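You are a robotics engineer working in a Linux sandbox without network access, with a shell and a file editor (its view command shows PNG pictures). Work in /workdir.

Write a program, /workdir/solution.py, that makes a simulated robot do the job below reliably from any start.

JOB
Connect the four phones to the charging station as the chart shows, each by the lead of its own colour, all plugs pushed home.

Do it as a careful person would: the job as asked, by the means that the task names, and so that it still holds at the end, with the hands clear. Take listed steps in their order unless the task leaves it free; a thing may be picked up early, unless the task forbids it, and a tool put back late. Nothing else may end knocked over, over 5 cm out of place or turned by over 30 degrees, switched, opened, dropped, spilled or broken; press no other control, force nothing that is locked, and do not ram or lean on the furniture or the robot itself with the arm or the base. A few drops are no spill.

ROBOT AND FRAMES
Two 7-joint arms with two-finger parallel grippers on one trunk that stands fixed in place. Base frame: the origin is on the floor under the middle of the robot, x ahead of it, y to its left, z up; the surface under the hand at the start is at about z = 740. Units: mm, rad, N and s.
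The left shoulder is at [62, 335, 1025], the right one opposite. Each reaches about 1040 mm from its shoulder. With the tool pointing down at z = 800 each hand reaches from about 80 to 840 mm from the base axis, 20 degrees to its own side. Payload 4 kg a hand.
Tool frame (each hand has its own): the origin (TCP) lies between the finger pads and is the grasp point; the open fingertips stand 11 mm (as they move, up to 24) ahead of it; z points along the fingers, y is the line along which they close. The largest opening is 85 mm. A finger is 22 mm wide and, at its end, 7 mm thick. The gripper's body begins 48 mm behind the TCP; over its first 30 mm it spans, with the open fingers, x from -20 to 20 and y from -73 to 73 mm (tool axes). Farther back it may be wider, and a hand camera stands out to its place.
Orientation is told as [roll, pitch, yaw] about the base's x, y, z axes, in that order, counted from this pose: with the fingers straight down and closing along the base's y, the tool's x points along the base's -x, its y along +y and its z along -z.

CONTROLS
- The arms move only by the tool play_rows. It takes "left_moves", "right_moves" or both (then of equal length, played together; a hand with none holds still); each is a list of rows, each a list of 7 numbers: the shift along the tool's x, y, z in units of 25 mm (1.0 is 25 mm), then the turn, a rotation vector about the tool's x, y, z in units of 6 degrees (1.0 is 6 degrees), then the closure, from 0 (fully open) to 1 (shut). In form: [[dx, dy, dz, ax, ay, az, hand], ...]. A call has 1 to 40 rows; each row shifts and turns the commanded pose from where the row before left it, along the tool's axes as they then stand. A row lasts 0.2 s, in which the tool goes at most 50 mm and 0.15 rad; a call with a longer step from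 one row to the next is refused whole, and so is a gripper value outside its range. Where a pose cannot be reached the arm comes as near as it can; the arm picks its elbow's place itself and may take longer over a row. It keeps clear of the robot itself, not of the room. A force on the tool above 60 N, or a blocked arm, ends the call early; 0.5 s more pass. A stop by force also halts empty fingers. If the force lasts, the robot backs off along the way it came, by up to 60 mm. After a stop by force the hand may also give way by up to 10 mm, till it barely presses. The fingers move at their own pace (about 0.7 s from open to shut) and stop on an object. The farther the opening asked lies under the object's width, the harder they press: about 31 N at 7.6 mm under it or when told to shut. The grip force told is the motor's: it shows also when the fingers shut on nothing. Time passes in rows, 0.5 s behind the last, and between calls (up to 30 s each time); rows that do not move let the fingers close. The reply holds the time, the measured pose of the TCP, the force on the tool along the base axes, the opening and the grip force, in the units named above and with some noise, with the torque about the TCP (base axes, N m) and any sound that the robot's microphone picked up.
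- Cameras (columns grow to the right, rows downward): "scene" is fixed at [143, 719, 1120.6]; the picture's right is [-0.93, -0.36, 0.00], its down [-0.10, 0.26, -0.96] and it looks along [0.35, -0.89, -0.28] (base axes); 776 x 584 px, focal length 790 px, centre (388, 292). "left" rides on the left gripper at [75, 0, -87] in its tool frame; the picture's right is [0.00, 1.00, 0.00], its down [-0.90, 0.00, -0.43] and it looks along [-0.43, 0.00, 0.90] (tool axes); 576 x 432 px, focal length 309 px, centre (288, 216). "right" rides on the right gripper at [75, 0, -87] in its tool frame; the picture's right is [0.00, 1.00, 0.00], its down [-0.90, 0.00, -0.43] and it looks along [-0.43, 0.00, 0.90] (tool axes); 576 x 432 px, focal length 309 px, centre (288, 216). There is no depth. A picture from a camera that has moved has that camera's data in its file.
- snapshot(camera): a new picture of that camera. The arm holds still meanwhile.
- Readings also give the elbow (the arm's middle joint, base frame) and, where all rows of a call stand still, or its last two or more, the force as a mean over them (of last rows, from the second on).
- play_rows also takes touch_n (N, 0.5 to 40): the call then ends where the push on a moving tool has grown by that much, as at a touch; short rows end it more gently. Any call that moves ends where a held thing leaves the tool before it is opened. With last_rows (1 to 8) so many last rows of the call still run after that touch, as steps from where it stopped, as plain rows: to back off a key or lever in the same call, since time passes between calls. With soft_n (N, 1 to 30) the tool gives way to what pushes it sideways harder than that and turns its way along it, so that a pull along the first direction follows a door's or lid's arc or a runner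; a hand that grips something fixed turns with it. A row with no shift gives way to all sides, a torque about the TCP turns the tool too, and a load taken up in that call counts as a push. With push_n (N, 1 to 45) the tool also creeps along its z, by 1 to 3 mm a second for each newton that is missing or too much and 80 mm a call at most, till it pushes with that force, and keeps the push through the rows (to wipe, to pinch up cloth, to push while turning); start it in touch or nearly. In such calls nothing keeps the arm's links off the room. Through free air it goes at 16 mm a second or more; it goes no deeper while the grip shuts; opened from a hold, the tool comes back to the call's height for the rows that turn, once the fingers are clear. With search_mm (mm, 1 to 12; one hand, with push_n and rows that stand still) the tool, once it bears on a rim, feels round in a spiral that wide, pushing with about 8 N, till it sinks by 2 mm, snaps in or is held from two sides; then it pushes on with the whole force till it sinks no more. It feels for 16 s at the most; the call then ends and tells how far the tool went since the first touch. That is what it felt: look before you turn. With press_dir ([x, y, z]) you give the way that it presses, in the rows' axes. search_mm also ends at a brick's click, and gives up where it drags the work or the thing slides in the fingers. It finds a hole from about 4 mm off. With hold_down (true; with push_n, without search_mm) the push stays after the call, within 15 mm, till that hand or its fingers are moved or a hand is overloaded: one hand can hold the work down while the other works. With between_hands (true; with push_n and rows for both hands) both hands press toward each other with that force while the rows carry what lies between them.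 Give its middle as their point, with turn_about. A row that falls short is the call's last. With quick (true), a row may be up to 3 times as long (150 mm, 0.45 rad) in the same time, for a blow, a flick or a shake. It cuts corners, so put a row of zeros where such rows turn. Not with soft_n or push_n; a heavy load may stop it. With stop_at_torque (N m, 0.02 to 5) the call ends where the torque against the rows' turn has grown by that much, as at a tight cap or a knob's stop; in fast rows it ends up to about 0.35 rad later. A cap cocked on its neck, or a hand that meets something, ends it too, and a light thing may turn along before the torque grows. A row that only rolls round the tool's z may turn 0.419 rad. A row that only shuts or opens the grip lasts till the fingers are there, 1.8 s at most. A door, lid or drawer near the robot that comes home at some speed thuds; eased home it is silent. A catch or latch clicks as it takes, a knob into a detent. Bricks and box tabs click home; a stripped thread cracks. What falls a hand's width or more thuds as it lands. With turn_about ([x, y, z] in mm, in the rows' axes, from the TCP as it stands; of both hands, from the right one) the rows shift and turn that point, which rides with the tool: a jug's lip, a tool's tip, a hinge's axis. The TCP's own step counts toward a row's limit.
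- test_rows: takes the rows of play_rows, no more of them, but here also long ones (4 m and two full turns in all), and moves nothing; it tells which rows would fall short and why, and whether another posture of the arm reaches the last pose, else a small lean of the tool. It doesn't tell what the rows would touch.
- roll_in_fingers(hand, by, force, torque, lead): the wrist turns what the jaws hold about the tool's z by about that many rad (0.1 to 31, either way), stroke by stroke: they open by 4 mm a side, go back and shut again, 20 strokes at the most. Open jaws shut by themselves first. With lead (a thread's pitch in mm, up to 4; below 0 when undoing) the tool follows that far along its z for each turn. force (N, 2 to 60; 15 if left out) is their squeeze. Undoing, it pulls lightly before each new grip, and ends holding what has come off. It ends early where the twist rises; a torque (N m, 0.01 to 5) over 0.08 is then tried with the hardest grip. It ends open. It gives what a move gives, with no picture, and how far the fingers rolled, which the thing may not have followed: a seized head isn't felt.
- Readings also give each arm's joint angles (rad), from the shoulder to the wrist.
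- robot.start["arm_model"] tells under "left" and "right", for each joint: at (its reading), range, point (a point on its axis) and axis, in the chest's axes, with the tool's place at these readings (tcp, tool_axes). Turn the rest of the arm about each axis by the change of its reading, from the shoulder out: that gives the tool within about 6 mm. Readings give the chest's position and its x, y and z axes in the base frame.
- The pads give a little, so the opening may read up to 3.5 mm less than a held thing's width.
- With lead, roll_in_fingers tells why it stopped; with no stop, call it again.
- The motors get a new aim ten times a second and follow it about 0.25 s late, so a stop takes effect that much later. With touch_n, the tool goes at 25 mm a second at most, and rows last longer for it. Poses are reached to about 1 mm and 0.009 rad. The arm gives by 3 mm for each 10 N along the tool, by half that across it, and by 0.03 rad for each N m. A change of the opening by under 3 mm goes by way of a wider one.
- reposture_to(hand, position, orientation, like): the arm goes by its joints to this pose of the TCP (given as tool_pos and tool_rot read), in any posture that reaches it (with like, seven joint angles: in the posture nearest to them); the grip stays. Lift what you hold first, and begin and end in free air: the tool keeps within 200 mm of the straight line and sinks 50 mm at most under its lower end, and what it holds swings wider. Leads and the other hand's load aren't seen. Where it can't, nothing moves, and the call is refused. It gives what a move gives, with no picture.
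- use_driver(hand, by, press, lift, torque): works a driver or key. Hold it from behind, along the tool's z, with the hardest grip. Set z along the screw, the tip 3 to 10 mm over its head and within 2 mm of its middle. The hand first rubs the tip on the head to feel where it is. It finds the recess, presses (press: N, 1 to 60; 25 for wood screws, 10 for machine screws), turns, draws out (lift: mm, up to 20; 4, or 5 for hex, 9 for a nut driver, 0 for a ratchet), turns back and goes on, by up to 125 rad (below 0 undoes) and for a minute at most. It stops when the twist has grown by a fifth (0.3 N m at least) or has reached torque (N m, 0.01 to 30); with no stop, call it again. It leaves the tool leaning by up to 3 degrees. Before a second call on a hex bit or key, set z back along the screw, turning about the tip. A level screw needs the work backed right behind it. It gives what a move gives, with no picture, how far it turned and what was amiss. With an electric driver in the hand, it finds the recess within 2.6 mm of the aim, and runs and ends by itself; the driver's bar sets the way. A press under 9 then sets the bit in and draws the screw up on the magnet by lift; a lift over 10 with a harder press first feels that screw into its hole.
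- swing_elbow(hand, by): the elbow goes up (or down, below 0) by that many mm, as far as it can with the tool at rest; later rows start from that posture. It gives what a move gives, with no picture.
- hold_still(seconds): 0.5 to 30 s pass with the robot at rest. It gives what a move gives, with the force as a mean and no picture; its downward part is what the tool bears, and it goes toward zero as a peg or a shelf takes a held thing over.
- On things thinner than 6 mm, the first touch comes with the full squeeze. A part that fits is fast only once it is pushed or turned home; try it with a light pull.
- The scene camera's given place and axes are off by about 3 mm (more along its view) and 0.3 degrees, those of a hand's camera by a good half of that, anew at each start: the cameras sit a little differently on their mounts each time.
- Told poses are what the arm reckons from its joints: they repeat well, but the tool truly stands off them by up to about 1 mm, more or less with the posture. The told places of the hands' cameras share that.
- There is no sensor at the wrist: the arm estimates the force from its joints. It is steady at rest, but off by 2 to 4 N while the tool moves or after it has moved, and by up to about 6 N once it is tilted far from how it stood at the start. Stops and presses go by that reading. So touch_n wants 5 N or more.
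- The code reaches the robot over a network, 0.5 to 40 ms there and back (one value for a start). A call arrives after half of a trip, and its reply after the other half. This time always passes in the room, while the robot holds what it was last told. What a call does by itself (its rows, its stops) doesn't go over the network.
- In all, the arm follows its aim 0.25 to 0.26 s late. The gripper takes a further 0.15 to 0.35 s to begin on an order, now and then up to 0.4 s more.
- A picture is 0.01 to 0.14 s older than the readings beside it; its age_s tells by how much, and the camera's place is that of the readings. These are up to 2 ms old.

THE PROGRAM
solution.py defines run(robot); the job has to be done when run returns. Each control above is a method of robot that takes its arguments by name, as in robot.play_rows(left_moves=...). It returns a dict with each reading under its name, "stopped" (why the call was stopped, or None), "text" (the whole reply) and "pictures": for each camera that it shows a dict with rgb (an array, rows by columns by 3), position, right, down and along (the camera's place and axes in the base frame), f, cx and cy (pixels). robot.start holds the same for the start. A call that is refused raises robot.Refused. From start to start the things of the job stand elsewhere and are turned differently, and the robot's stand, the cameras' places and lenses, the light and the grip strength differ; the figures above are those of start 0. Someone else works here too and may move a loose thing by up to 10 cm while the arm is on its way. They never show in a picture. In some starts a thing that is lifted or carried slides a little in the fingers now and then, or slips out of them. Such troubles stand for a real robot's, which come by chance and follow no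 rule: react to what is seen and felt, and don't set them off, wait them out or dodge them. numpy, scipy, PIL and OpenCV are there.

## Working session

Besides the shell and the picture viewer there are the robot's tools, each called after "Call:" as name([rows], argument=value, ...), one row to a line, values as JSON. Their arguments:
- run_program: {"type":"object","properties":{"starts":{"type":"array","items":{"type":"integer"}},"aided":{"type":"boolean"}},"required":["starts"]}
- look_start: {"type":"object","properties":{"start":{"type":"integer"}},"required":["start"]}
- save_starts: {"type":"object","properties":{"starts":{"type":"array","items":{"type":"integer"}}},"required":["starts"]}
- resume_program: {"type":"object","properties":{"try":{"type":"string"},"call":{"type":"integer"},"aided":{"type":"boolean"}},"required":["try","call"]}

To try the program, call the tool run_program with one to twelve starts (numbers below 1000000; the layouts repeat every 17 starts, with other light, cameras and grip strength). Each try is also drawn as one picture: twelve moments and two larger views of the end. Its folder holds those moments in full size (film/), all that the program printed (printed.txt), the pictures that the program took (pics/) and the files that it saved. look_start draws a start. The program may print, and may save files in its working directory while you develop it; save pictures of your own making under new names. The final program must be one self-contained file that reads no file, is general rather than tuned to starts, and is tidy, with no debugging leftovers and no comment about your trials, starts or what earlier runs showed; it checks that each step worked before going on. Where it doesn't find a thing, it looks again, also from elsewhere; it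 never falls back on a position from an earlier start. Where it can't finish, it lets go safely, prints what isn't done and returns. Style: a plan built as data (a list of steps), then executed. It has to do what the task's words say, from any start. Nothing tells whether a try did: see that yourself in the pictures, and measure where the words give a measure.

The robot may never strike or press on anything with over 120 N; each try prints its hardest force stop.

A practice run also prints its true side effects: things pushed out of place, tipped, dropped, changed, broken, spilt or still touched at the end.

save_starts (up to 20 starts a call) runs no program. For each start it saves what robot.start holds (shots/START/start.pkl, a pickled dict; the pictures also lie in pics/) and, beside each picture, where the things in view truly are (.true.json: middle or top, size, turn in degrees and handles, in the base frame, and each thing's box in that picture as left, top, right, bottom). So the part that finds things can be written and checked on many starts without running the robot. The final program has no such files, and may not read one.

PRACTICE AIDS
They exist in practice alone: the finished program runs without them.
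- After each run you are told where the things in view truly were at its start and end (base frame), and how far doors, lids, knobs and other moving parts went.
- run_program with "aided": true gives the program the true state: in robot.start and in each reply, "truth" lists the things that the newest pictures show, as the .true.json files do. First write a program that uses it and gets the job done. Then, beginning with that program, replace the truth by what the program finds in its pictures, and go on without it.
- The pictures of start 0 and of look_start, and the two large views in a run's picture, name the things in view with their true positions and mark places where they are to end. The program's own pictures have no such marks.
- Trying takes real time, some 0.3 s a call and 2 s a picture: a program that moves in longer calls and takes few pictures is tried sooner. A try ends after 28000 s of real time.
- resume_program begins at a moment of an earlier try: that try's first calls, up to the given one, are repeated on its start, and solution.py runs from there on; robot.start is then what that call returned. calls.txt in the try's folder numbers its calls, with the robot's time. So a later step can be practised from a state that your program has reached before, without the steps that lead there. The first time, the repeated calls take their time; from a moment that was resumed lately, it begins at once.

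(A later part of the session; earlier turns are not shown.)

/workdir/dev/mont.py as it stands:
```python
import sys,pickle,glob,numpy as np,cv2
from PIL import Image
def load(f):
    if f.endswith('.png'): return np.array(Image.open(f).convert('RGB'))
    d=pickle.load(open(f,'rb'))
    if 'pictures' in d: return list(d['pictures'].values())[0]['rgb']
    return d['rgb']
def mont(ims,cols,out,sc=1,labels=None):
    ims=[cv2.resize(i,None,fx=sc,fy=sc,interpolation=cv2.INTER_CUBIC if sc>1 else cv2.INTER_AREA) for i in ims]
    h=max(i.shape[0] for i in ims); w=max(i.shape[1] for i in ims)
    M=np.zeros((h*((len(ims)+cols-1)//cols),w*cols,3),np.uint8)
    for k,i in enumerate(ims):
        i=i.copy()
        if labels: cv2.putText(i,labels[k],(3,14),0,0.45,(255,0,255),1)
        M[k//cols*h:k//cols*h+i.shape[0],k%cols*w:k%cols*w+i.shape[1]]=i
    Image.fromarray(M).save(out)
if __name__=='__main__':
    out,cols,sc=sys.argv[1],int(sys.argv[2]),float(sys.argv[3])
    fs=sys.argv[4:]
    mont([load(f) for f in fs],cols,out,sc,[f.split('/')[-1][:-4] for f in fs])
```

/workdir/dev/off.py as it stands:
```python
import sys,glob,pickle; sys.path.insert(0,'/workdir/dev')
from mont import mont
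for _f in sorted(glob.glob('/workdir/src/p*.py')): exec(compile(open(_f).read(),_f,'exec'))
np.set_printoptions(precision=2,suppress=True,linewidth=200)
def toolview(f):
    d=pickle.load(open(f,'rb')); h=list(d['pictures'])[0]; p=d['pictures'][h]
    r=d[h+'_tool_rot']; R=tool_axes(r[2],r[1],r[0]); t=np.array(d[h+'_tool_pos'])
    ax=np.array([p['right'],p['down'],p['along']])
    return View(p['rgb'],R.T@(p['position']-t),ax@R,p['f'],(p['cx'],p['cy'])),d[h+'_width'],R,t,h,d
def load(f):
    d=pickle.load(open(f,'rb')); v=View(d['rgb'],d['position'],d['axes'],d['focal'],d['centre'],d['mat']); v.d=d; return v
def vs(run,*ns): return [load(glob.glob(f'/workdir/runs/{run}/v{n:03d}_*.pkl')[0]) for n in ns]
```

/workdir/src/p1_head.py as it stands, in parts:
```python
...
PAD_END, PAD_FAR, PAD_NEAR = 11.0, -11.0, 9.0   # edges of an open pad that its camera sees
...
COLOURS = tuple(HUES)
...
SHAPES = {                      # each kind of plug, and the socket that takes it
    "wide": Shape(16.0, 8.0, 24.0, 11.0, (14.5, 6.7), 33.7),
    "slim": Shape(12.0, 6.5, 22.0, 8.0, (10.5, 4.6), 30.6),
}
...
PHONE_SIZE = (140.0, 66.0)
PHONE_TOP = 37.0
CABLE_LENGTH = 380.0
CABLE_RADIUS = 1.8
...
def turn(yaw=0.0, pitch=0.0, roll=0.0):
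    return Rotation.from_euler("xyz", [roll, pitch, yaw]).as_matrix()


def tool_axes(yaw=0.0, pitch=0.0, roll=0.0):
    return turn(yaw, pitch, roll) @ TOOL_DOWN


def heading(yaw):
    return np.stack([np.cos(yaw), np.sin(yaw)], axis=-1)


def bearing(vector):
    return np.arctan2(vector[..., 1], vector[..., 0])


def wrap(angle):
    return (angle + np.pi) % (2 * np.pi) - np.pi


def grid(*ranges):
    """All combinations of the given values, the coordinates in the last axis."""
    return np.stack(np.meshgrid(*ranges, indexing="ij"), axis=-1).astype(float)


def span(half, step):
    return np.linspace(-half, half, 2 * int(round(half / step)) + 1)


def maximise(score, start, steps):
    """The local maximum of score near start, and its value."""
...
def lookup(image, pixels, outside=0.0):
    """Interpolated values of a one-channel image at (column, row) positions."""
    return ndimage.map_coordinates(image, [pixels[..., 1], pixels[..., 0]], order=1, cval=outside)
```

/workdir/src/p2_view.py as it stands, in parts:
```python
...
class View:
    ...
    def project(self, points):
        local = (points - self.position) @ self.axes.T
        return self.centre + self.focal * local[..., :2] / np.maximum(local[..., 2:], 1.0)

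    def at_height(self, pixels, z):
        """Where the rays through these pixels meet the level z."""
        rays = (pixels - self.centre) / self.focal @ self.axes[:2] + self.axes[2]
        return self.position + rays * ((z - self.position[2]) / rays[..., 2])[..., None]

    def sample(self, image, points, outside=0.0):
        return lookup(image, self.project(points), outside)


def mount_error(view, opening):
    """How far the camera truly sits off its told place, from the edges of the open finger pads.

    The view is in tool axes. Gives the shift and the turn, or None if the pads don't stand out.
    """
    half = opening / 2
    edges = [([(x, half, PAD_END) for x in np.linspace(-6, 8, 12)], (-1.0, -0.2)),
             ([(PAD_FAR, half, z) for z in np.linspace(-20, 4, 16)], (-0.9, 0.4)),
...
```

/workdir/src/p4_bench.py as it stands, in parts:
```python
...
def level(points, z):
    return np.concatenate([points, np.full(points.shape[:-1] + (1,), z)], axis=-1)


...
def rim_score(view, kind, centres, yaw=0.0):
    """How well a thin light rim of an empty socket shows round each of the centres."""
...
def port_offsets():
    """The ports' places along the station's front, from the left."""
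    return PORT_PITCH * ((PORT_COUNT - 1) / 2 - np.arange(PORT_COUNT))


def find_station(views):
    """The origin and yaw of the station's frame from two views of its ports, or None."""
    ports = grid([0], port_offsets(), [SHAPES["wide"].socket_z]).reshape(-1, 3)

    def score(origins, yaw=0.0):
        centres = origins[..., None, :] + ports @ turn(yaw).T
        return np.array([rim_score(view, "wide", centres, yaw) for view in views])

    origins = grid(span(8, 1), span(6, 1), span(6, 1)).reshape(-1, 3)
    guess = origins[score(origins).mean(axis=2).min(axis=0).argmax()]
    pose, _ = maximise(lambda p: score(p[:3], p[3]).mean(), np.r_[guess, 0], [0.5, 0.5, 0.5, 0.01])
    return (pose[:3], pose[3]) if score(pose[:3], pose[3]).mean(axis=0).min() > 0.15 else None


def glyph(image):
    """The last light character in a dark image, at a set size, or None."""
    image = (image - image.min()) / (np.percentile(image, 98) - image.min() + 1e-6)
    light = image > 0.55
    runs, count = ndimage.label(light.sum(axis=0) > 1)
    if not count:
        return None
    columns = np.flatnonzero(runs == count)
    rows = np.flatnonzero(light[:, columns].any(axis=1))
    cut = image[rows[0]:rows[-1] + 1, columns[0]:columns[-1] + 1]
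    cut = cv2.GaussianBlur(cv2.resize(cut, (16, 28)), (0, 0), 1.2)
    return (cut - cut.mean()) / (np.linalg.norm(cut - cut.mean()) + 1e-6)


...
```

View /workdir/v/a.png

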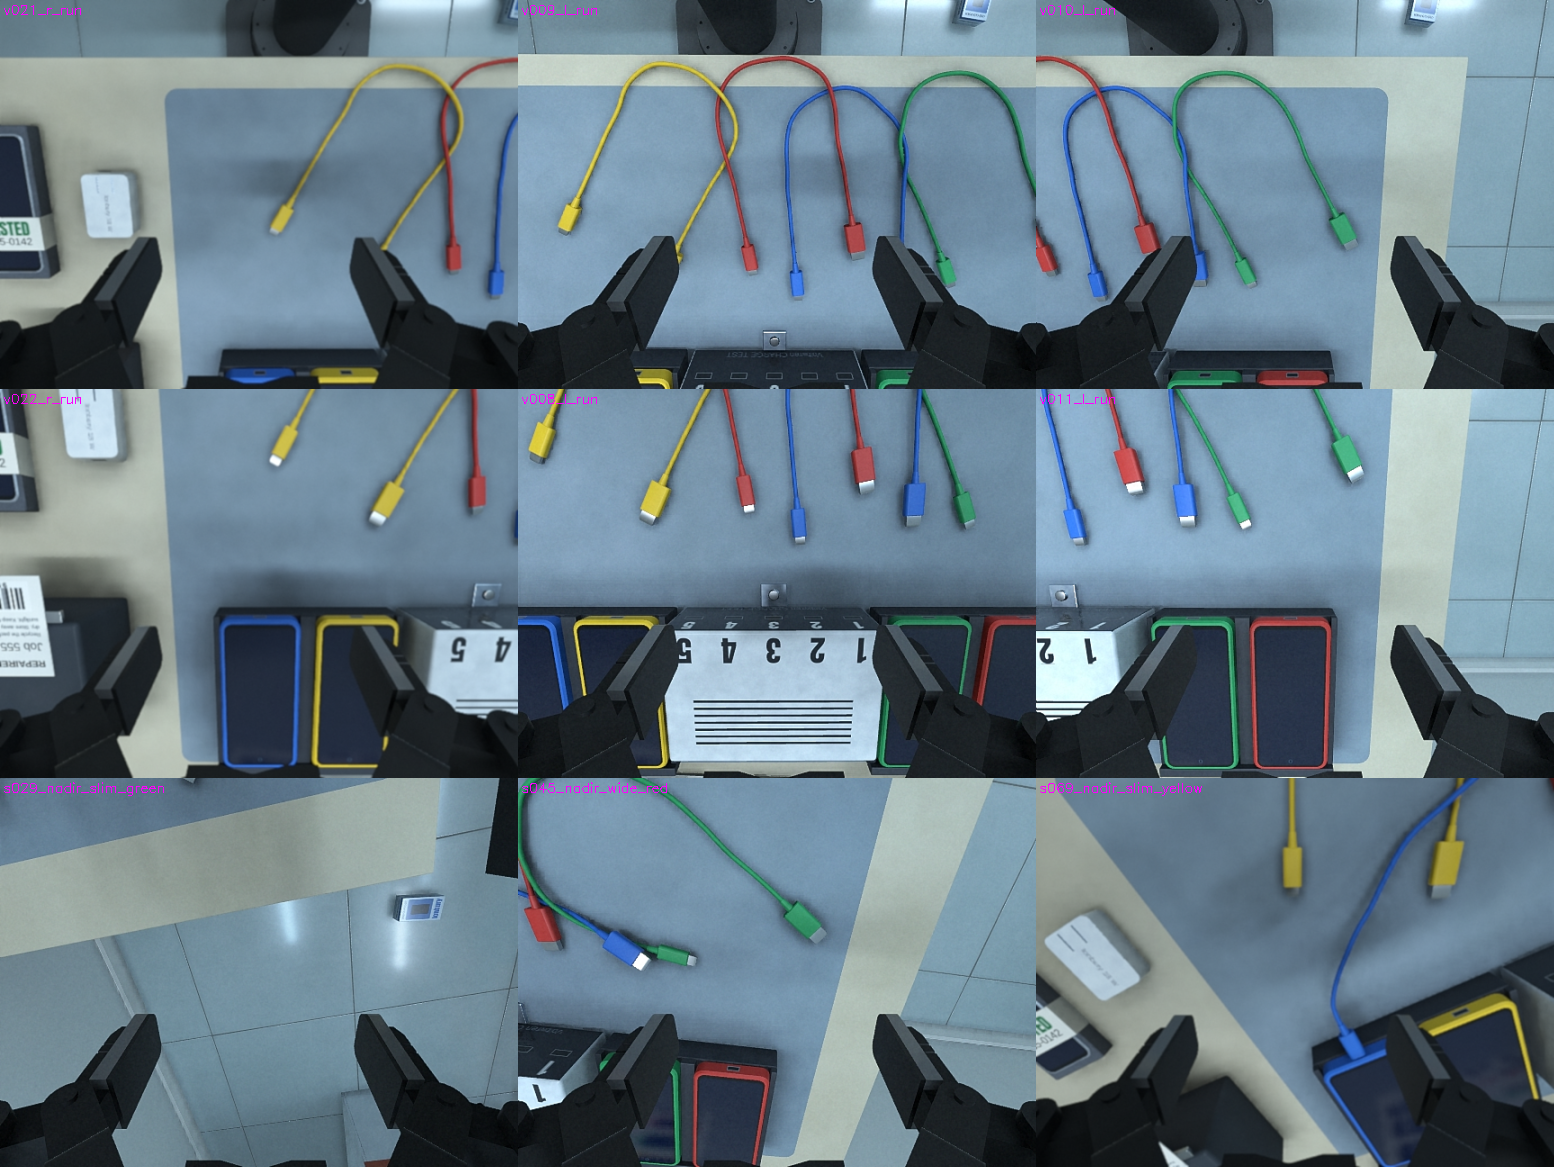

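```bash
cd /workdir && cat > /tmp/t.py <<'E'
exec(open('/workdir/dev/off.py').read())
PAL=np.array([[255,0,0],[0,255,0],[255,255,0],[0,80,255]],float)
ims=[]
for run,n,(x,y) in (('009_start4',1,(230,0)),('009_start0',1,(100,0)),('009_start6',20,(180,50)),('009_start4',20,(180,100))):
    v,=vs(run,n)
    a=v.rgb.astype(np.uint8)[y:y+150,x:x+260]
    b=np.clip(np.einsum('chw,cd->hwd',np.clip(v.strength,0,1),PAL),0,255).astype(np.uint8)[y:y+150,x:x+260]
    ims+=[a,b]
mont(ims,2,'v/a.png',2.6)
E
python3 /tmp/t.py
```

```text
(no output)
```

View /workdir/v/a.png

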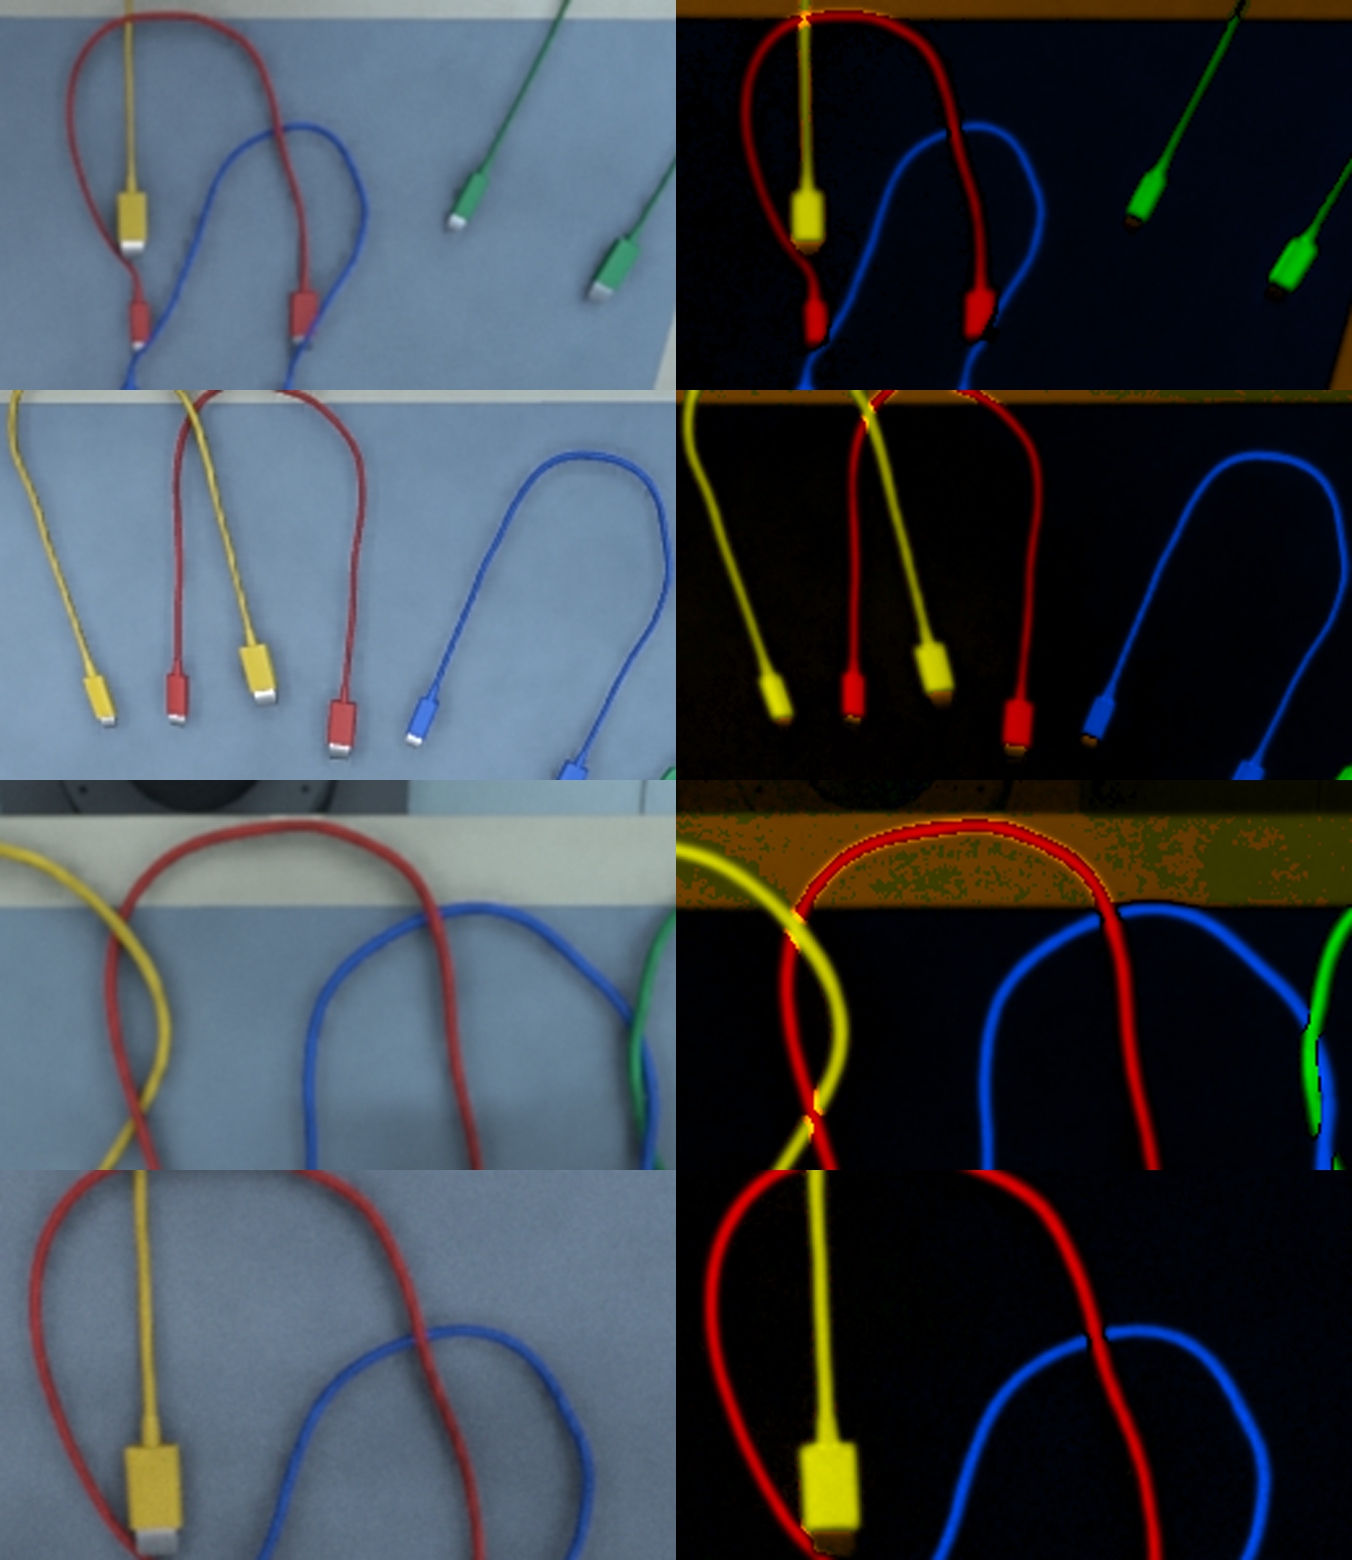

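```bash
cd /workdir && python3 - <<'E'
s=open('src/p4_bench.py').read()
s=s.replace("""    origins = grid(span(8, 1), span(6, 1), span(6, 1)).reshape(-1, 3)
    guess = origins[score(origins).mean(axis=2).min(axis=0).argmax()]
    pose, _ = maximise(lambda p: score(p[:3], p[3]).mean(), np.r_[guess, 0], [0.5, 0.5, 0.5, 0.01])
    return (pose[:3], pose[3]) if score(pose[:3], pose[3]).mean(axis=0).min() > 0.15 else None
""","""    fits = []
    for origins in grid(span(10, 1), span(7, 0.5), span(6, 0.5)).reshape(7, -1, 3):
        guess = origins[score(origins).mean(axis=(0, 2)).argmax()]
        fits.append(maximise(lambda p: score(p[:3], p[3]).mean(), np.r_[guess, 0], [0.5, 0.5, 0.5, 0.01]))
    pose, _ = max(fits, key=lambda fit: fit[1])
    return (pose[:3], pose[3]) if score(pose[:3], pose[3]).mean(axis=0).min() > 0.15 else None
""")
open('src/p4_bench.py','w').write(s)
s=open('src/p2_view.py').read()
s=s.replace("""        return lookup(image, self.project(points), outside)
""","""        return lookup(image, self.project(points), outside)

    def labels_at(self, points):
        \"\"\"The index of the colour seen at each point: -1 for none, -2 if an open hand can't see it.\"\"\"
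        column, row = np.moveaxis(np.rint(self.project(points)).astype(int), -1, 0)
        rows, columns = self.label.shape
        between_fingers = (np.abs(column - columns / 2) < 0.15 * columns) & (row < 0.88 * rows)
        seen = (column >= 0) & (column < columns) & (row >= 0) & ((row < 0.57 * rows) | between_fingers)
        return np.where(seen, self.label[row * seen, column * seen], -2)
""")
open('src/p2_view.py','w').write(s)
E
cat > src/p5_leads.py <<'E'
# ---------------------------------------------------------------- seeing the leads

MAP_CORNER, MAP_SIZE = np.array([-330.0, -400.0]), (400, 800)


@dataclass
class Plug:
    colour: str
    kind: str
    centre: np.ndarray          # of the coloured body
    yaw: float                  # the way the metal tip points
    plugged: bool = False

    @property
    def shape(self):
        return SHAPES[self.kind]

    def spot(self, along, across=0.0):
        return self.centre[:2] + turn(self.yaw)[:2, :2] @ (along, across)

    @property
    def tail(self):
        return self.spot(-self.shape.body / 2)


def colour_clouds(views):
    """For each colour, the points in space where it shows: each pixel at the height that fits the other views."""
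    heights = np.arange(CABLE_RADIUS, 48, 3)
    points, labels = [], []
    for view in views:
        pixels = np.argwhere(view.label >= 0)[:, ::-1]
        own = view.label[view.label >= 0]
        ray = np.stack([view.at_height(pixels, z) for z in heights])
        votes = -0.02 * heights[:, None]
        for other in views:
            if other is not view:
                seen = other.labels_at(ray)
                votes = votes + 0.3 * (seen == own) - (seen == -1)
        points.append(ray[votes.argmax(axis=0), np.arange(len(own))])
        labels.append(own)
    points, labels = np.concatenate(points), np.concatenate(labels)
    cells = points[:, :2] - MAP_CORNER
    on_phones = (points[:, 0] > -2) & (np.abs(points[:, 1]) < BENCH_HALF_WIDTH)
    keep = np.all((cells >= 0) & (cells < np.array(MAP_SIZE) - 1), axis=1) & ~on_phones
    return {colour: points[keep & (labels == index)] for index, colour in enumerate(COLOURS)}


def from_above(cloud):
    """A map of millimetre cells, 1 where the cloud has points."""
    image = np.zeros(MAP_SIZE[::-1], np.float32)
    cells = np.rint(cloud[:, :2] - MAP_CORNER).astype(int)
    image[cells[:, 1], cells[:, 0]] = 1
    return cv2.morphologyEx(image, cv2.MORPH_CLOSE, np.ones((3, 3)))


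def find_plug(cloud, colour, kind, other=None):
    """The best match in the cloud for a plug's body with its cable leaving it, away from the other plug."""
    length, width = SHAPES[kind].body / 2, SHAPES[kind].width / 2
    parts = [(grid(span(length - 1, 3), span(width - 0.5, 2.5)), 1.0),
             (grid(span(length, 3), [-width - 4, width + 4]), -0.5),
             (grid([length + 4, length + 7], span(width, 2.5)), -0.25),
             (grid(span(6, 2) - length - 10, [0]), 0.3),
             (grid(span(4, 4) - length - 9, [-6.5, 6.5]), -0.15)]
    stencil = np.concatenate([part.reshape(-1, 2) for part, _ in parts])
    weights = np.concatenate([np.full(part.size // 2, 2 * weight / part.size) for part, weight in parts])
    image = from_above(cloud)
    cells = 2.0 * np.argwhere(cv2.blur(image, (9, 9))[::2, ::2] > 0.68)[:, ::-1]
    if other:
        cells = cells[np.linalg.norm(cells + MAP_CORNER - other.centre[:2], axis=1) > 12]
    if not len(cells):
        return None
    yaws = np.linspace(-np.pi, np.pi, 60, endpoint=False)
    scores = np.array([lookup(image, cells[:, None] + stencil @ turn(yaw)[:2, :2].T) @ weights for yaw in yaws])
    best_yaw, best_cell = np.unravel_index(scores.argmax(), scores.shape)
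    if scores.max() < 0.7:
        return None
    spot = cells[best_cell] + MAP_CORNER
    top = np.median(cloud[np.linalg.norm(cloud[:, :2] - spot, axis=1) < 7, 2])
    find_plug.score = scores.max()
    return Plug(colour, kind, np.r_[spot, max(top, SHAPES[kind].height / 2)], yaws[best_yaw])


def trace_cable(cloud, start, end):
    """The cable's course from one plug to the other: the smoothest line of its length along its colour."""
    stride, bends = 6.0, np.array([0.0, 0.08, -0.08, 0.2, -0.2, 0.4, -0.4])
    gap = cv2.distanceTransform(1 - from_above(cloud).astype(np.uint8), cv2.DIST_L2, 3)
    miss = cv2.GaussianBlur(np.minimum(gap, 5) + (gap > 0), (0, 0), 1.2)
    paths, yaws, costs = start.tail[None, None], np.array([start.yaw + np.pi]), np.zeros(1)
    best, course = np.inf, None
    for count in range(1, int(1.1 * CABLE_LENGTH / stride)):
        yaws = (yaws[:, None] + bends).ravel()
        heads = np.repeat(paths[:, -1], len(bends), axis=0) + stride * heading(yaws)
        costs = (costs[:, None] + 8 * bends ** 2).ravel() + lookup(miss, heads - MAP_CORNER, 6.0)
        left = np.linalg.norm(heads - end.tail, axis=1)
        order = np.argsort(costs + np.maximum(left + count * stride - 1.1 * CABLE_LENGTH, 0))
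        _, first = np.unique(np.rint(np.c_[heads / 3, wrap(yaws) / 0.25][order]) @ (1e6, 1e3, 1), return_index=True)
        keep = order[np.sort(first)[:500]]
        paths = np.concatenate([paths[keep // len(bends)], heads[keep, None]], axis=1)
        yaws, costs = yaws[keep], costs[keep]
        total = costs + 2 * left[keep] + 10 * np.abs(wrap(yaws - end.yaw))
        if count * stride > 0.85 * CABLE_LENGTH and total.min() < best:
            best, course = total.min(), paths[total.argmin()]
    trace_cable.cost = best
    return np.vstack([course[:-1], end.tail])


E
sed -i 's/^PHONE_TOP = 37.0/PHONE_TOP = 37.0\nBENCH_HALF_WIDTH = 250.0        # of the station with its phone holders/' src/p1_head.py
cat >> dev/off.py <<'E'
PAL={'red':(255,40,40),'green':(0,220,0),'yellow':(255,255,0),'blue':(40,110,255)}
def px(p): p=np.asarray(p)[...,:2]-MAP_CORNER; return np.rint(np.stack([MAP_SIZE[1]-1-p[...,1],MAP_SIZE[0]-1-p[...,0]],-1)).astype(np.int32)
def draw(clouds,plugs=(),curves=()):
    im=np.zeros(MAP_SIZE+(3,),np.uint8)
    cv2.rectangle(im,tuple(px([0,250]).tolist()),tuple(px([69,-250]).tolist()),(60,60,60),-1); cv2.line(im,tuple(px([-281,350]).tolist()),tuple(px([-281,-399]).tolist()),(90,90,90))
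    for c,P in clouds.items():
        q=px(P); im[q[:,1],q[:,0]]=np.array(PAL[c])*np.clip(0.55+P[:,2:]/60,0,1)
    for p in plugs: cv2.arrowedLine(im,tuple(px(p.tail).tolist()),tuple(px(p.spot(25)).tolist()),(255,255,255) if p.kind=='wide' else (255,0,255),1,tipLength=.25)
    for c in curves: cv2.polylines(im,[px(c)],False,(255,255,255),1)
    return im
E
cat > /tmp/t.py <<'E'
exec(open('/workdir/dev/off.py').read())
import time
ims=[]
print(find_station(vs('009_start9',3,4)))
for r in (0,3,4,6,13):
    V=vs(f'009_start{r}',8,9,10,11,21,22); t=time.time()
    T={}
    for v in V: T.update(v.d['truth'])
    C=colour_clouds(V); t1=time.time(); P=[];cur=[]
    for c in COLOURS:
        w=find_plug(C[c],c,'wide'); sw=find_plug.score; s=find_plug(C[c],c,'slim',w); P+=[w,s]
        cur.append(trace_cable(C[c],w,s))
        print(r,c,'%.2f %.2f'%(sw,find_plug.score),*[(((p.centre-T[f'{p.kind} {c} plug'][0])@turn(p.yaw)).round(1),round(np.degrees(p.yaw)-T[f'{p.kind} {c} plug'][1])) for p in (w,s)],'len',np.linalg.norm(np.diff(cur[-1],axis=0),axis=1).sum().round(),round(trace_cable.cost))
    print(t1-t,time.time()-t1)
    ims.append(draw(C,P,cur))
mont(ims,2,'v/a.png')
E
python3 /tmp/t.py
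```

```text
None
0 red 1.28 1.22 (array([-5.2,  0. , -0.4]), -3) (array([-5.4,  0.6, -0.1]), 3) len 372.0 21
0 green 1.30 1.28 (array([-3.1,  1.7, -0.4]), 3) (array([-3.6,  0.4, -0.1]), 4) len 372.0 25
0 yellow 1.28 1.27 (array([-5.3, -0.3, -0.4]), -3) (array([-4.2,  1.1, -0.1]), 3) len 374.0 20
0 blue 1.27 1.28 (array([-6.7,  0.4, -0.4]), 0) (array([-4.6,  0.3, -0.1]), 0) len 370.0 20
0.2735416889190674 0.4386928081512451
3 red 1.29 1.30 (array([-5.3, -0.2,  0.6]), -5) (array([-3.5,  1.4,  0.8]), 1) len 372.0 13
3 green 1.25 1.24 (array([-4.3,  1.5,  0.6]), -3) (array([-2.4,  0.8,  0.8]), -3) len 374.0 30
3 yellow 1.29 1.27 (array([-4.9,  0.4,  0.6]), -3) (array([-4.1,  1.3,  0.8]), -3) len 376.0 20
3 blue 1.26 1.24 (array([-5.2,  1.5,  0.6]), -3) (array([-3.3,  0.7,  0.8]), -3) len 371.0 23
0.28504443168640137 0.5914332866668701
4 red 1.26 1.17 (array([-6.2, -0.3,  0.5]), 3) (array([-1.8,  1.3,  0.7]), 3) len 373.0 26
4 green 1.29 1.27 (array([-5.3, -1.3,  0.5]), -2) (array([-3.7,  0.9,  0.8]), 4) len 368.0 32
4 yellow 1.27 1.20 (array([-5.9, -1. ,  0.5]), -1) (array([-3.7, -1. ,  0.8]), -1) len 370.0 20
4 blue 1.27 1.26 (array([-3.1,  1.2,  0.5]), 4) (array([-4. ,  0.8, -0.2]), -2) len 371.0 31
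0.2774190902709961 0.4089081287384033
6 red 1.29 1.24 (array([-3.6,  0.5, -0.1]), 0) (array([-0.7, -0.1, -0.8]), 2) len 373.0 27
6 green 1.29 1.28 (array([-1.9, -0.4, -0.1]), 2) (array([ 0.3, -0.5,  0.1]), 0) len 372.0 25
6 yellow 1.29 1.29 (array([-3.3,  0.1, -0.1]), -3) (array([-2.5,  0.5,  0.1]), -1) len 375.0 19
6 blue 1.27 1.29 (array([-2.6, -0.3, -1.1]), -3) (array([-1.6,  0.9,  0.1]), 0) len 371.0 22
0.28203582763671875 0.4634571075439453
13 red 1.26 1.24 (array([-4. , -1.5,  0.6]), -2) (array([-2.1, -0. ,  0.8]), -2) len 374.0 29
13 green 1.26 1.29 (array([-3.7,  1.8,  0.6]), 2) (array([-3.6, -0.4,  0.8]), 2) len 373.0 29
13 yellow 1.30 1.27 (array([-4.5, -0.3,  0.6]), -1) (array([-2.5, -1. ,  0.8]), -1) len 366.0 65
13 blue 1.25 1.23 (array([-5.3, -1.6,  0.6]), -3) (array([-2.1,  0.6,  0.8]), 3) len 374.0 24
0.273287296295166 0.43164730072021484
```

View /workdir/v/a.png

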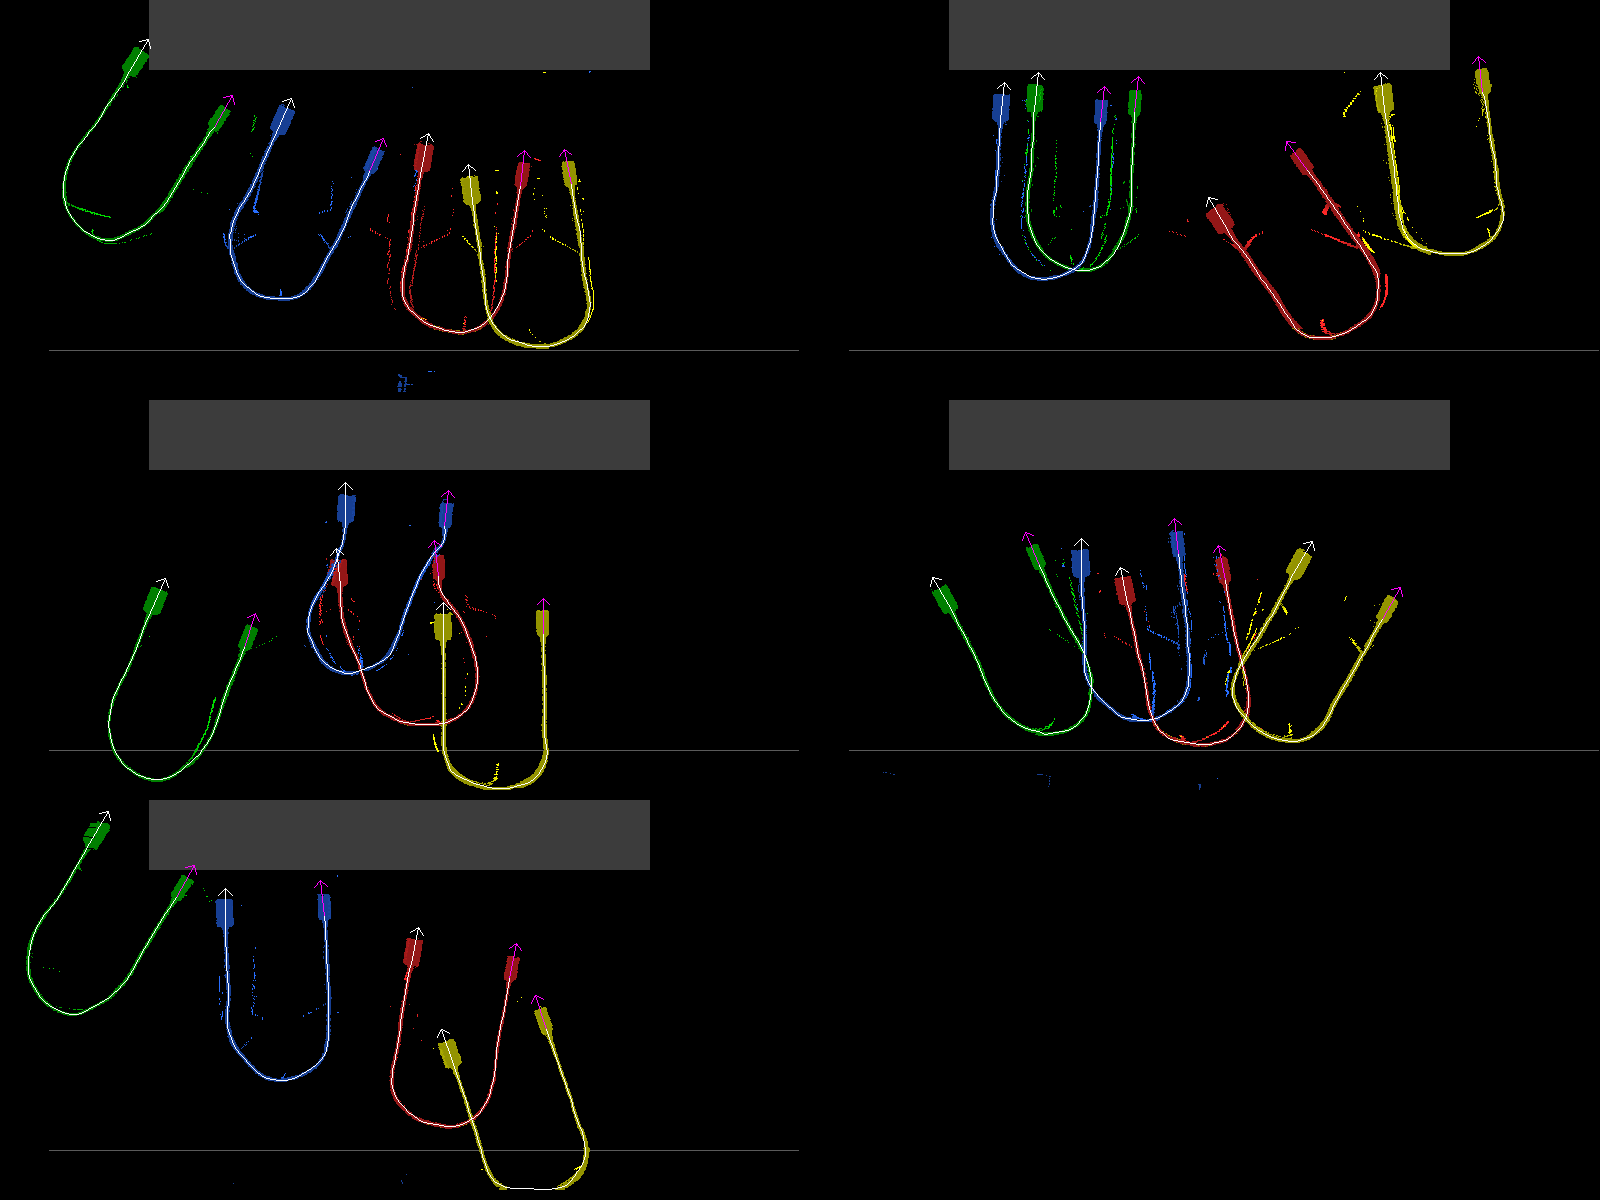

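```bash
cd /workdir && cat > /tmp/t.py <<'E'
exec(open('/workdir/dev/off.py').read())
views=vs('009_start9',3,4)
for v in views:
  for o in port_offsets():
    g=grid([0],span(8,.2)+o,33.7+span(9,.2)).reshape(-1,3)
    s=rim_score(v,'wide',g); print(o,g[s.argmax()]-[0,o,0],s.max().round(2))
  print(v.position,v.d['origin'],v.focal, (v.position-v.d['pose'][:3])@tool_axes(*v.d['pose'][3:]))
E
python3 /tmp/t.py
```

```text
64.0 [ 0.  -2.4 34.3] 0.65
32.0 [ 0.  -2.  34.7] 0.77
0.0 [ 0.  -1.6 34.9] 0.76
-32.0 [ 0.  -0.8 35.1] 0.63
-64.0 [ 0.   0.  35.5] 0.39
[-88.18   0.11 166.48] [521.98  35.39 740.  ] 308.7 [ 73.31  -0.63 -82.76]
64.0 [ 0.  -2.2 34.5] 0.91
32.0 [ 0.  -1.8 34.5] 0.85
0.0 [ 0.  -1.2 34.5] 0.87
-32.0 [ 0.  -0.4 34.5] 0.83
-64.0 [ 0.   0.4 34.5] 0.81
[-136.7    -0.29  107.45] [521.98  35.39 740.  ] 308.7 [ 73.75  -0.35 -82.95]
```

```bash
cd /workdir && cat > /tmp/t.py <<'E'
exec(open('/workdir/dev/off.py').read())
ims=[]
for run,n in (('009_start9',2),('009_start6',2),('009_start0',2)):
    v,=vs(run,n); sh,R=mount_error(v,v.d['width']); print(sh,Rotation.from_matrix(R).as_rotvec(degrees=True))
    half=v.d['width']/2
    im=cv2.resize(np.clip(v.rgb*1.5,0,255).astype(np.uint8),None,fx=5,fy=5,interpolation=cv2.INTER_CUBIC)
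    for s in (1,-1):
        P=[(x, half, PAD_END) for x in np.linspace(-6, 8, 12)]+[(PAD_FAR, half, z) for z in np.linspace(-20, 4, 16)]+[(PAD_NEAR, half + y, PAD_END) for y in np.linspace(1, 6, 8)]
        P=np.array(P)*[1,s,1]
        for q in v.project((P-v.position-sh)@R+v.position): cv2.circle(im,tuple(np.rint(q*5+2).astype(int).tolist()),1,(255,0,0),-1)
    ims+=[im[255*5:335*5,110*5:200*5],im[255*5:335*5,376*5:466*5]]
mont(ims,2,'v/a.png')
E
python3 /tmp/t.py
```

```text
[-2.02 -0.69  4.11] [ 0.02 -0.   -0.03]
[-1.07  0.3   0.92] [ 0.01 -0.   -0.03]
[-1.01  1.04 -0.67] [ 0.05 -0.   -0.11]
```

View /workdir/v/a.png

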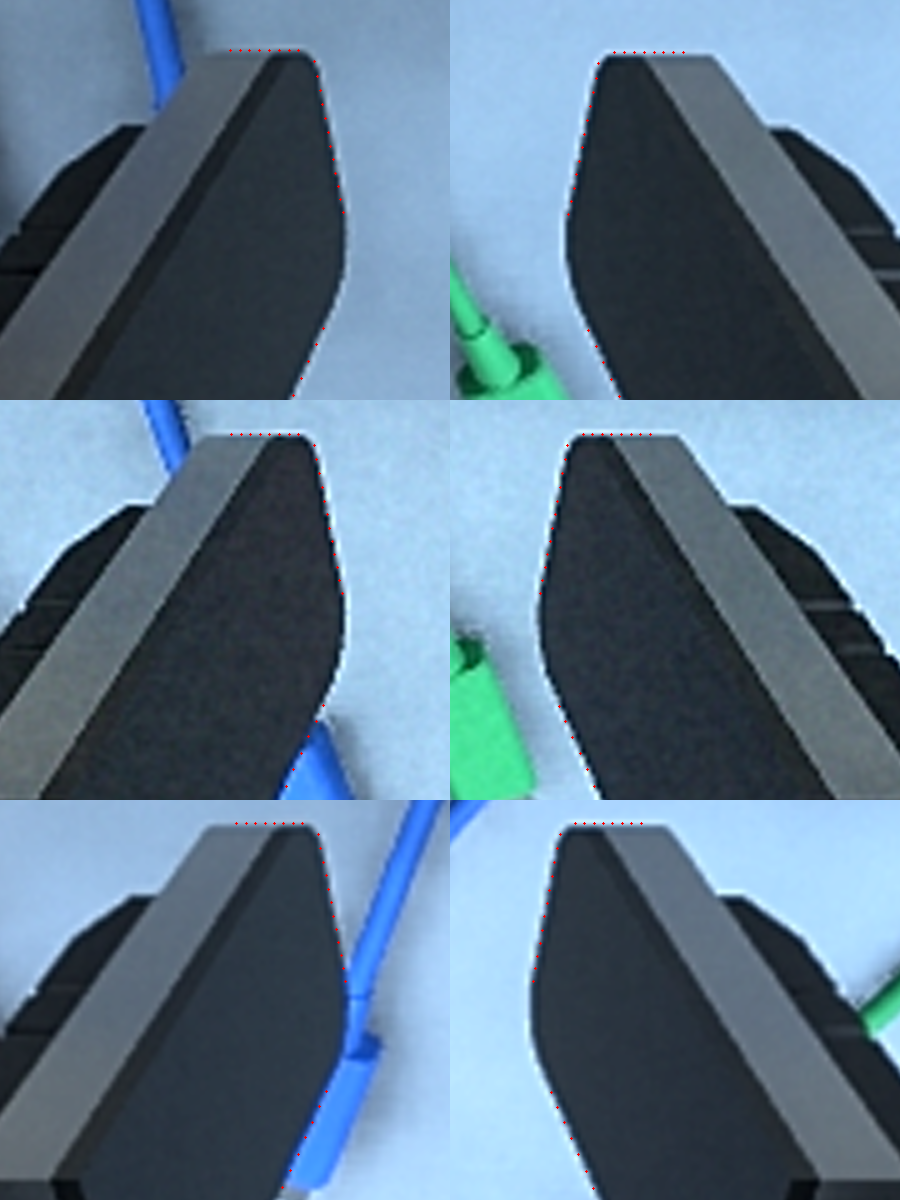

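```bash
cd /workdir && python3 - <<'E'
s=open('src/p4_bench.py').read()
a=s.index("def find_station"); b=s.index("def glyph")
s=s[:a]+'''def find_station(view):
    """The origin and yaw of the station's frame from a view of its row of ports, or None."""
    def score(spots, yaw=0.0, scale=1.0):
        ports = grid([0], scale * port_offsets(), [SHAPES["wide"].socket_z]).reshape(-1, 3)
        return rim_score(view, "wide", level(spots, 0)[..., None, :] + ports @ turn(yaw).T, yaw)

    spots = grid(span(14, 0.5), span(12, 0.5)).reshape(-1, 2)
    guesses = spots[np.argsort(score(spots).mean(axis=1))[-6:]]
    fits = [maximise(lambda p: score(p[:2], *p[2:]).mean(), [*guess, 0, 1], [0.5, 0.5, 0.01, 0.01])
            for guess in guesses]
    (*spot, yaw, scale), _ = max(fits, key=lambda fit: fit[1])
    return (np.r_[spot, 0], yaw) if score(np.array(spot), yaw, scale).min() > 0.15 else None


'''+s[b:]
open('src/p4_bench.py','w').write(s)
E
cat > /tmp/t.py <<'E'
exec(open('/workdir/dev/off.py').read())
TR={0:(575,-65),3:(475,-65),4:(575,35),6:(525,85),9:(525,35),13:(575,35)}
for r in TR:
  for ns in ((3,4,6,7),(13,14,16,17)):
    if r==9 and ns[0]>3: continue
    out=[]
    for v in vs(f'009_start{r}',*ns[:2]):
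        o,y=find_station(v); out+=[(v.d['origin']+v.d['frame']@o)[:2]-TR[r],np.degrees(y+bearing(v.d['frame'][:,0])).round(2)]
    if r!=9:
      for v in vs(f'009_start{r}',*ns[2:]):
        for o in (128,208):
            o*=1 if ns[0]==3 else -1
            g=grid(span(8,.2),span(6,.2)+o,[30.6+740-v.d['origin'][2]]).reshape(-1,3); s=rim_score(v,'slim',g); out+=[(v.d['origin']+v.d['frame']@g[s.argmax()])[:2]-TR[r]-[0,o],s.max().round(2)]
    print(r,*[np.round(x,1) for x in out])
E
python3 /tmp/t.py; python3 - <<'E'
exec(open('/workdir/dev/off.py').read())
ims=[]
for r,ns in ((0,(6,16)),(4,(6,16)),(6,(6,16)),(13,(6,16))):
    for v in vs(f'009_start{r}',*ns): ims.append(v.rgb.astype(np.uint8)[150:230,130:450])
mont(ims,2,'/workdir/v/a.png',2.2)
E
```

```text
0 [ 0.4 -0. ] 0.2 [ 1. -0.] 0.2 [1.1 0.2] 0.9 [0.7 0.6] 0.9 [0.3 0.4] 0.7 [0.3 0.2] 0.8
0 [-1.4  0.1] -0.0 [-1.8 -0. ] -0.2 [-0.7 -0.4] 0.9 [-1.2  0.2] 0.9 [-0.1  0.4] 0.7 [-0.4  0.6] 0.8
3 [ 0.5 -1.1] 0.2 [ 1.2 -1.3] 0.3 [ 0.3 -0.4] 0.8 [-0.2 -0.8] 0.8 [ 0.1 -0.4] 0.5 [-0.2 -0.6] 0.5
3 [-0.2 -0.4] -0.1 [0.9 0.2] -0.1 [1.  0.1] 0.8 [0.4 0.3] 0.7 [0.8 0.1] 0.5 [0.4 0.1] 0.6
4 [ 0.8 -0.7] -0.1 [ 1.1 -0.9] -0.1 [ 1.2 -0.6] 0.7 [ 0.9 -0.8] 0.8 [ 1.  -0.4] 0.4 [ 1.3 -0.6] 0.5
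4 [0.4 0.1] 0.1 [1.  0.4] 0.1 [ 2.5 -0.1] 0.8 [ 2.6 -1.1] 0.7 [0.7 0. ] 0.4 [0.8 0.2] 0.4
6 [-1.3 -0.3] 0.2 [-0.8 -0.1] 0.3 [-0.   0.3] 0.9 [-0.   0.1] 1.0 [ 0.6 -0.3] 0.8 [ 0.2 -0.3] 0.9
6 [0.1 0.3] -0.0 [0.3 0.8] -0.1 [ 0.5 -0. ] 0.8 [0.4 0.6] 0.6 [ 0.9 -0. ] 0.4 [1.  0.4] 0.4
9 [-2.2 -1.2] -0.2 [-1.4 -0.7] -0.4
13 [-0.5  0.4] -0.2 [-1.  1.] -0.3 [-1.1  1.5] 0.8 [-0.9  0.9] 0.9 [-0.1  0.7] 0.7 [0.3 0.5] 0.8
13 [0.1 0.2] 0.0 [1.  0.6] 0.0 [2.1 0.8] 0.8 [2.3 0. ] 0.8 [0.5 0.2] 0.5 [0.5 0.4] 0.5
```

View /workdir/v/a.png

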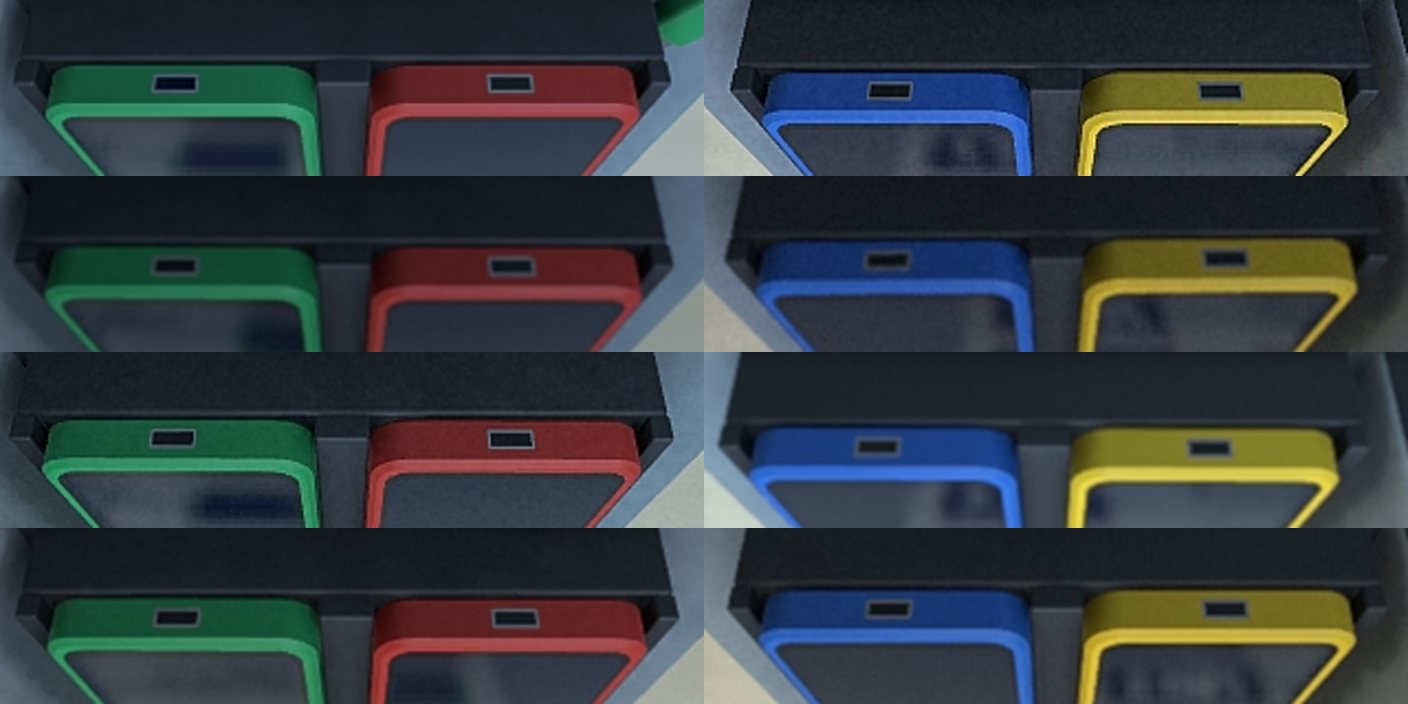

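```bash
cd /workdir && grep -hE "probe|push|tip" runs/007_start3/printed.txt | cut -c1-170 | head -30; python3 - <<'E'
import sys,glob; sys.path.insert(0,'dev')
from mont import *
ims=[];L=[]
for k in ('wide_red','slim_blue','wide_green'):
  for t in ('pre','grip','aim','probe','done'):
    f=glob.glob(f'runs/007_start3/s*_{t}_{k}.pkl')[0]; ims.append(load(f)[170:340,228:348]); L.append(t)
mont(ims,5,'v/a.png',2.4,L)
E
```

```text
slim yellow right far 437 tip [-21.    0.   32.6] rot [-0.002, 0.0, 0.155] F [-1.7, 1.6, 0.3] w 0.0  
   probe [ 4.53  0.81 -0.64] rot [0.002, 0.002, 0.002] F [-2.2, 0.0, 0.0] w 0.0  
   push [13.43  1.41 -0.54] rot [0.002, 0.002, 0.002] F [-2.5, 1.8, -0.7] w 0.0  
wide green right far 581 tip [-25.5   0.   52. ] rot [-0.003, 0.056, -0.035] F [-0.3, 0.7, -1.1] w 0.0  
   probe [-17.36 -68.38  28.41] rot [-0.002, 0.058, 0.019] F [-1.5, 0.8, 0.0] w 0.0  
   push [ -4.56 -67.98  28.41] rot [-0.002, 0.058, 0.019] F [-2.2, 0.5, -1.4] w 0.0  
wide yellow right far 531 tip [-25.5   0.   51.3] rot [0.012, 0.059, 0.176] F [-1.3, 1.4, 0.0] w 0.0  
   probe [-18.97 -68.46  29.13] rot [0.0, 0.057, 0.015] F [-2.2, 0.1, -0.3] w 0.0  
   push [ -5.57 -68.16  28.13] rot [0.0, 0.057, 0.015] F [-1.3, 0.4, -0.3] w 0.0  
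slim green left far 510 tip [-21.    0.   21.5] rot [0.002, 0.005, -0.056] F [0.6, -0.7, -0.6] w 12.0  
   probe [-0.55 -0.82  0.65] rot [0.001, 0.007, -0.007] F [-5.9, 1.2, 2.6] w 12.0  
   push [ 3.95 -0.49  0.47] rot [0.007, 0.016, -0.007] F [-13.2, 1.0, 5.8] w 12.0 snap 
wide blue right far 601 tip [-25.5   0.   64.5] rot [-0.002, 0.078, -0.028] F [-1.3, 0.1, 0.6] w 0.0  
   probe [-21.75 -96.79  39.93] rot [0.005, 0.077, 0.019] F [-0.9, 0.3, -0.5] w 0.0  
   push [ -9.45 -96.69  38.93] rot [0.005, 0.077, 0.019] F [-1.1, 1.5, -0.7] w 0.0  
slim blue right far 523 tip [-21.    0.   65.2] rot [0.0, 0.08, -0.028] F [-0.8, -0.2, -1.1] w 0.0  
   probe [-19.52 -97.68  39.05] rot [0.004, 0.079, 0.023] F [-2.1, 1.3, -0.1] w 0.0  
   push [-10.32 -96.78  38.45] rot [0.004, 0.079, 0.023] F [-1.5, -0.1, -1.4] w 0.0  
slim red left far 596 tip [-21.    0.   21.7] rot [0.004, 0.002, 0.609] F [0.6, 1.0, 3.1] w 12.0  
   probe [-0.36 -0.14  0.45] rot [0.002, 0.012, -0.004] F [-5.5, 1.1, 1.1] w 12.0  
   push [ 4.44 -0.32  0.16] rot [0.004, 0.021, -0.005] F [-11.7, 2.1, 2.2] w 12.0 snap 
wide red right far 511 tip [-25.5   0.   69.9] rot [-0.049, 0.064, -0.674] F [-1.0, 1.4, 0.8] w 0.0  
   probe [-25.46 -97.7   38.95] rot [0.0, 0.077, 0.025] F [-2.1, 0.1, -0.4] w 0.0  
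   push [-11.96 -97.2   37.95] rot [0.0, 0.077, 0.025] F [-1.5, 0.8, -0.7] w 0.0  
```

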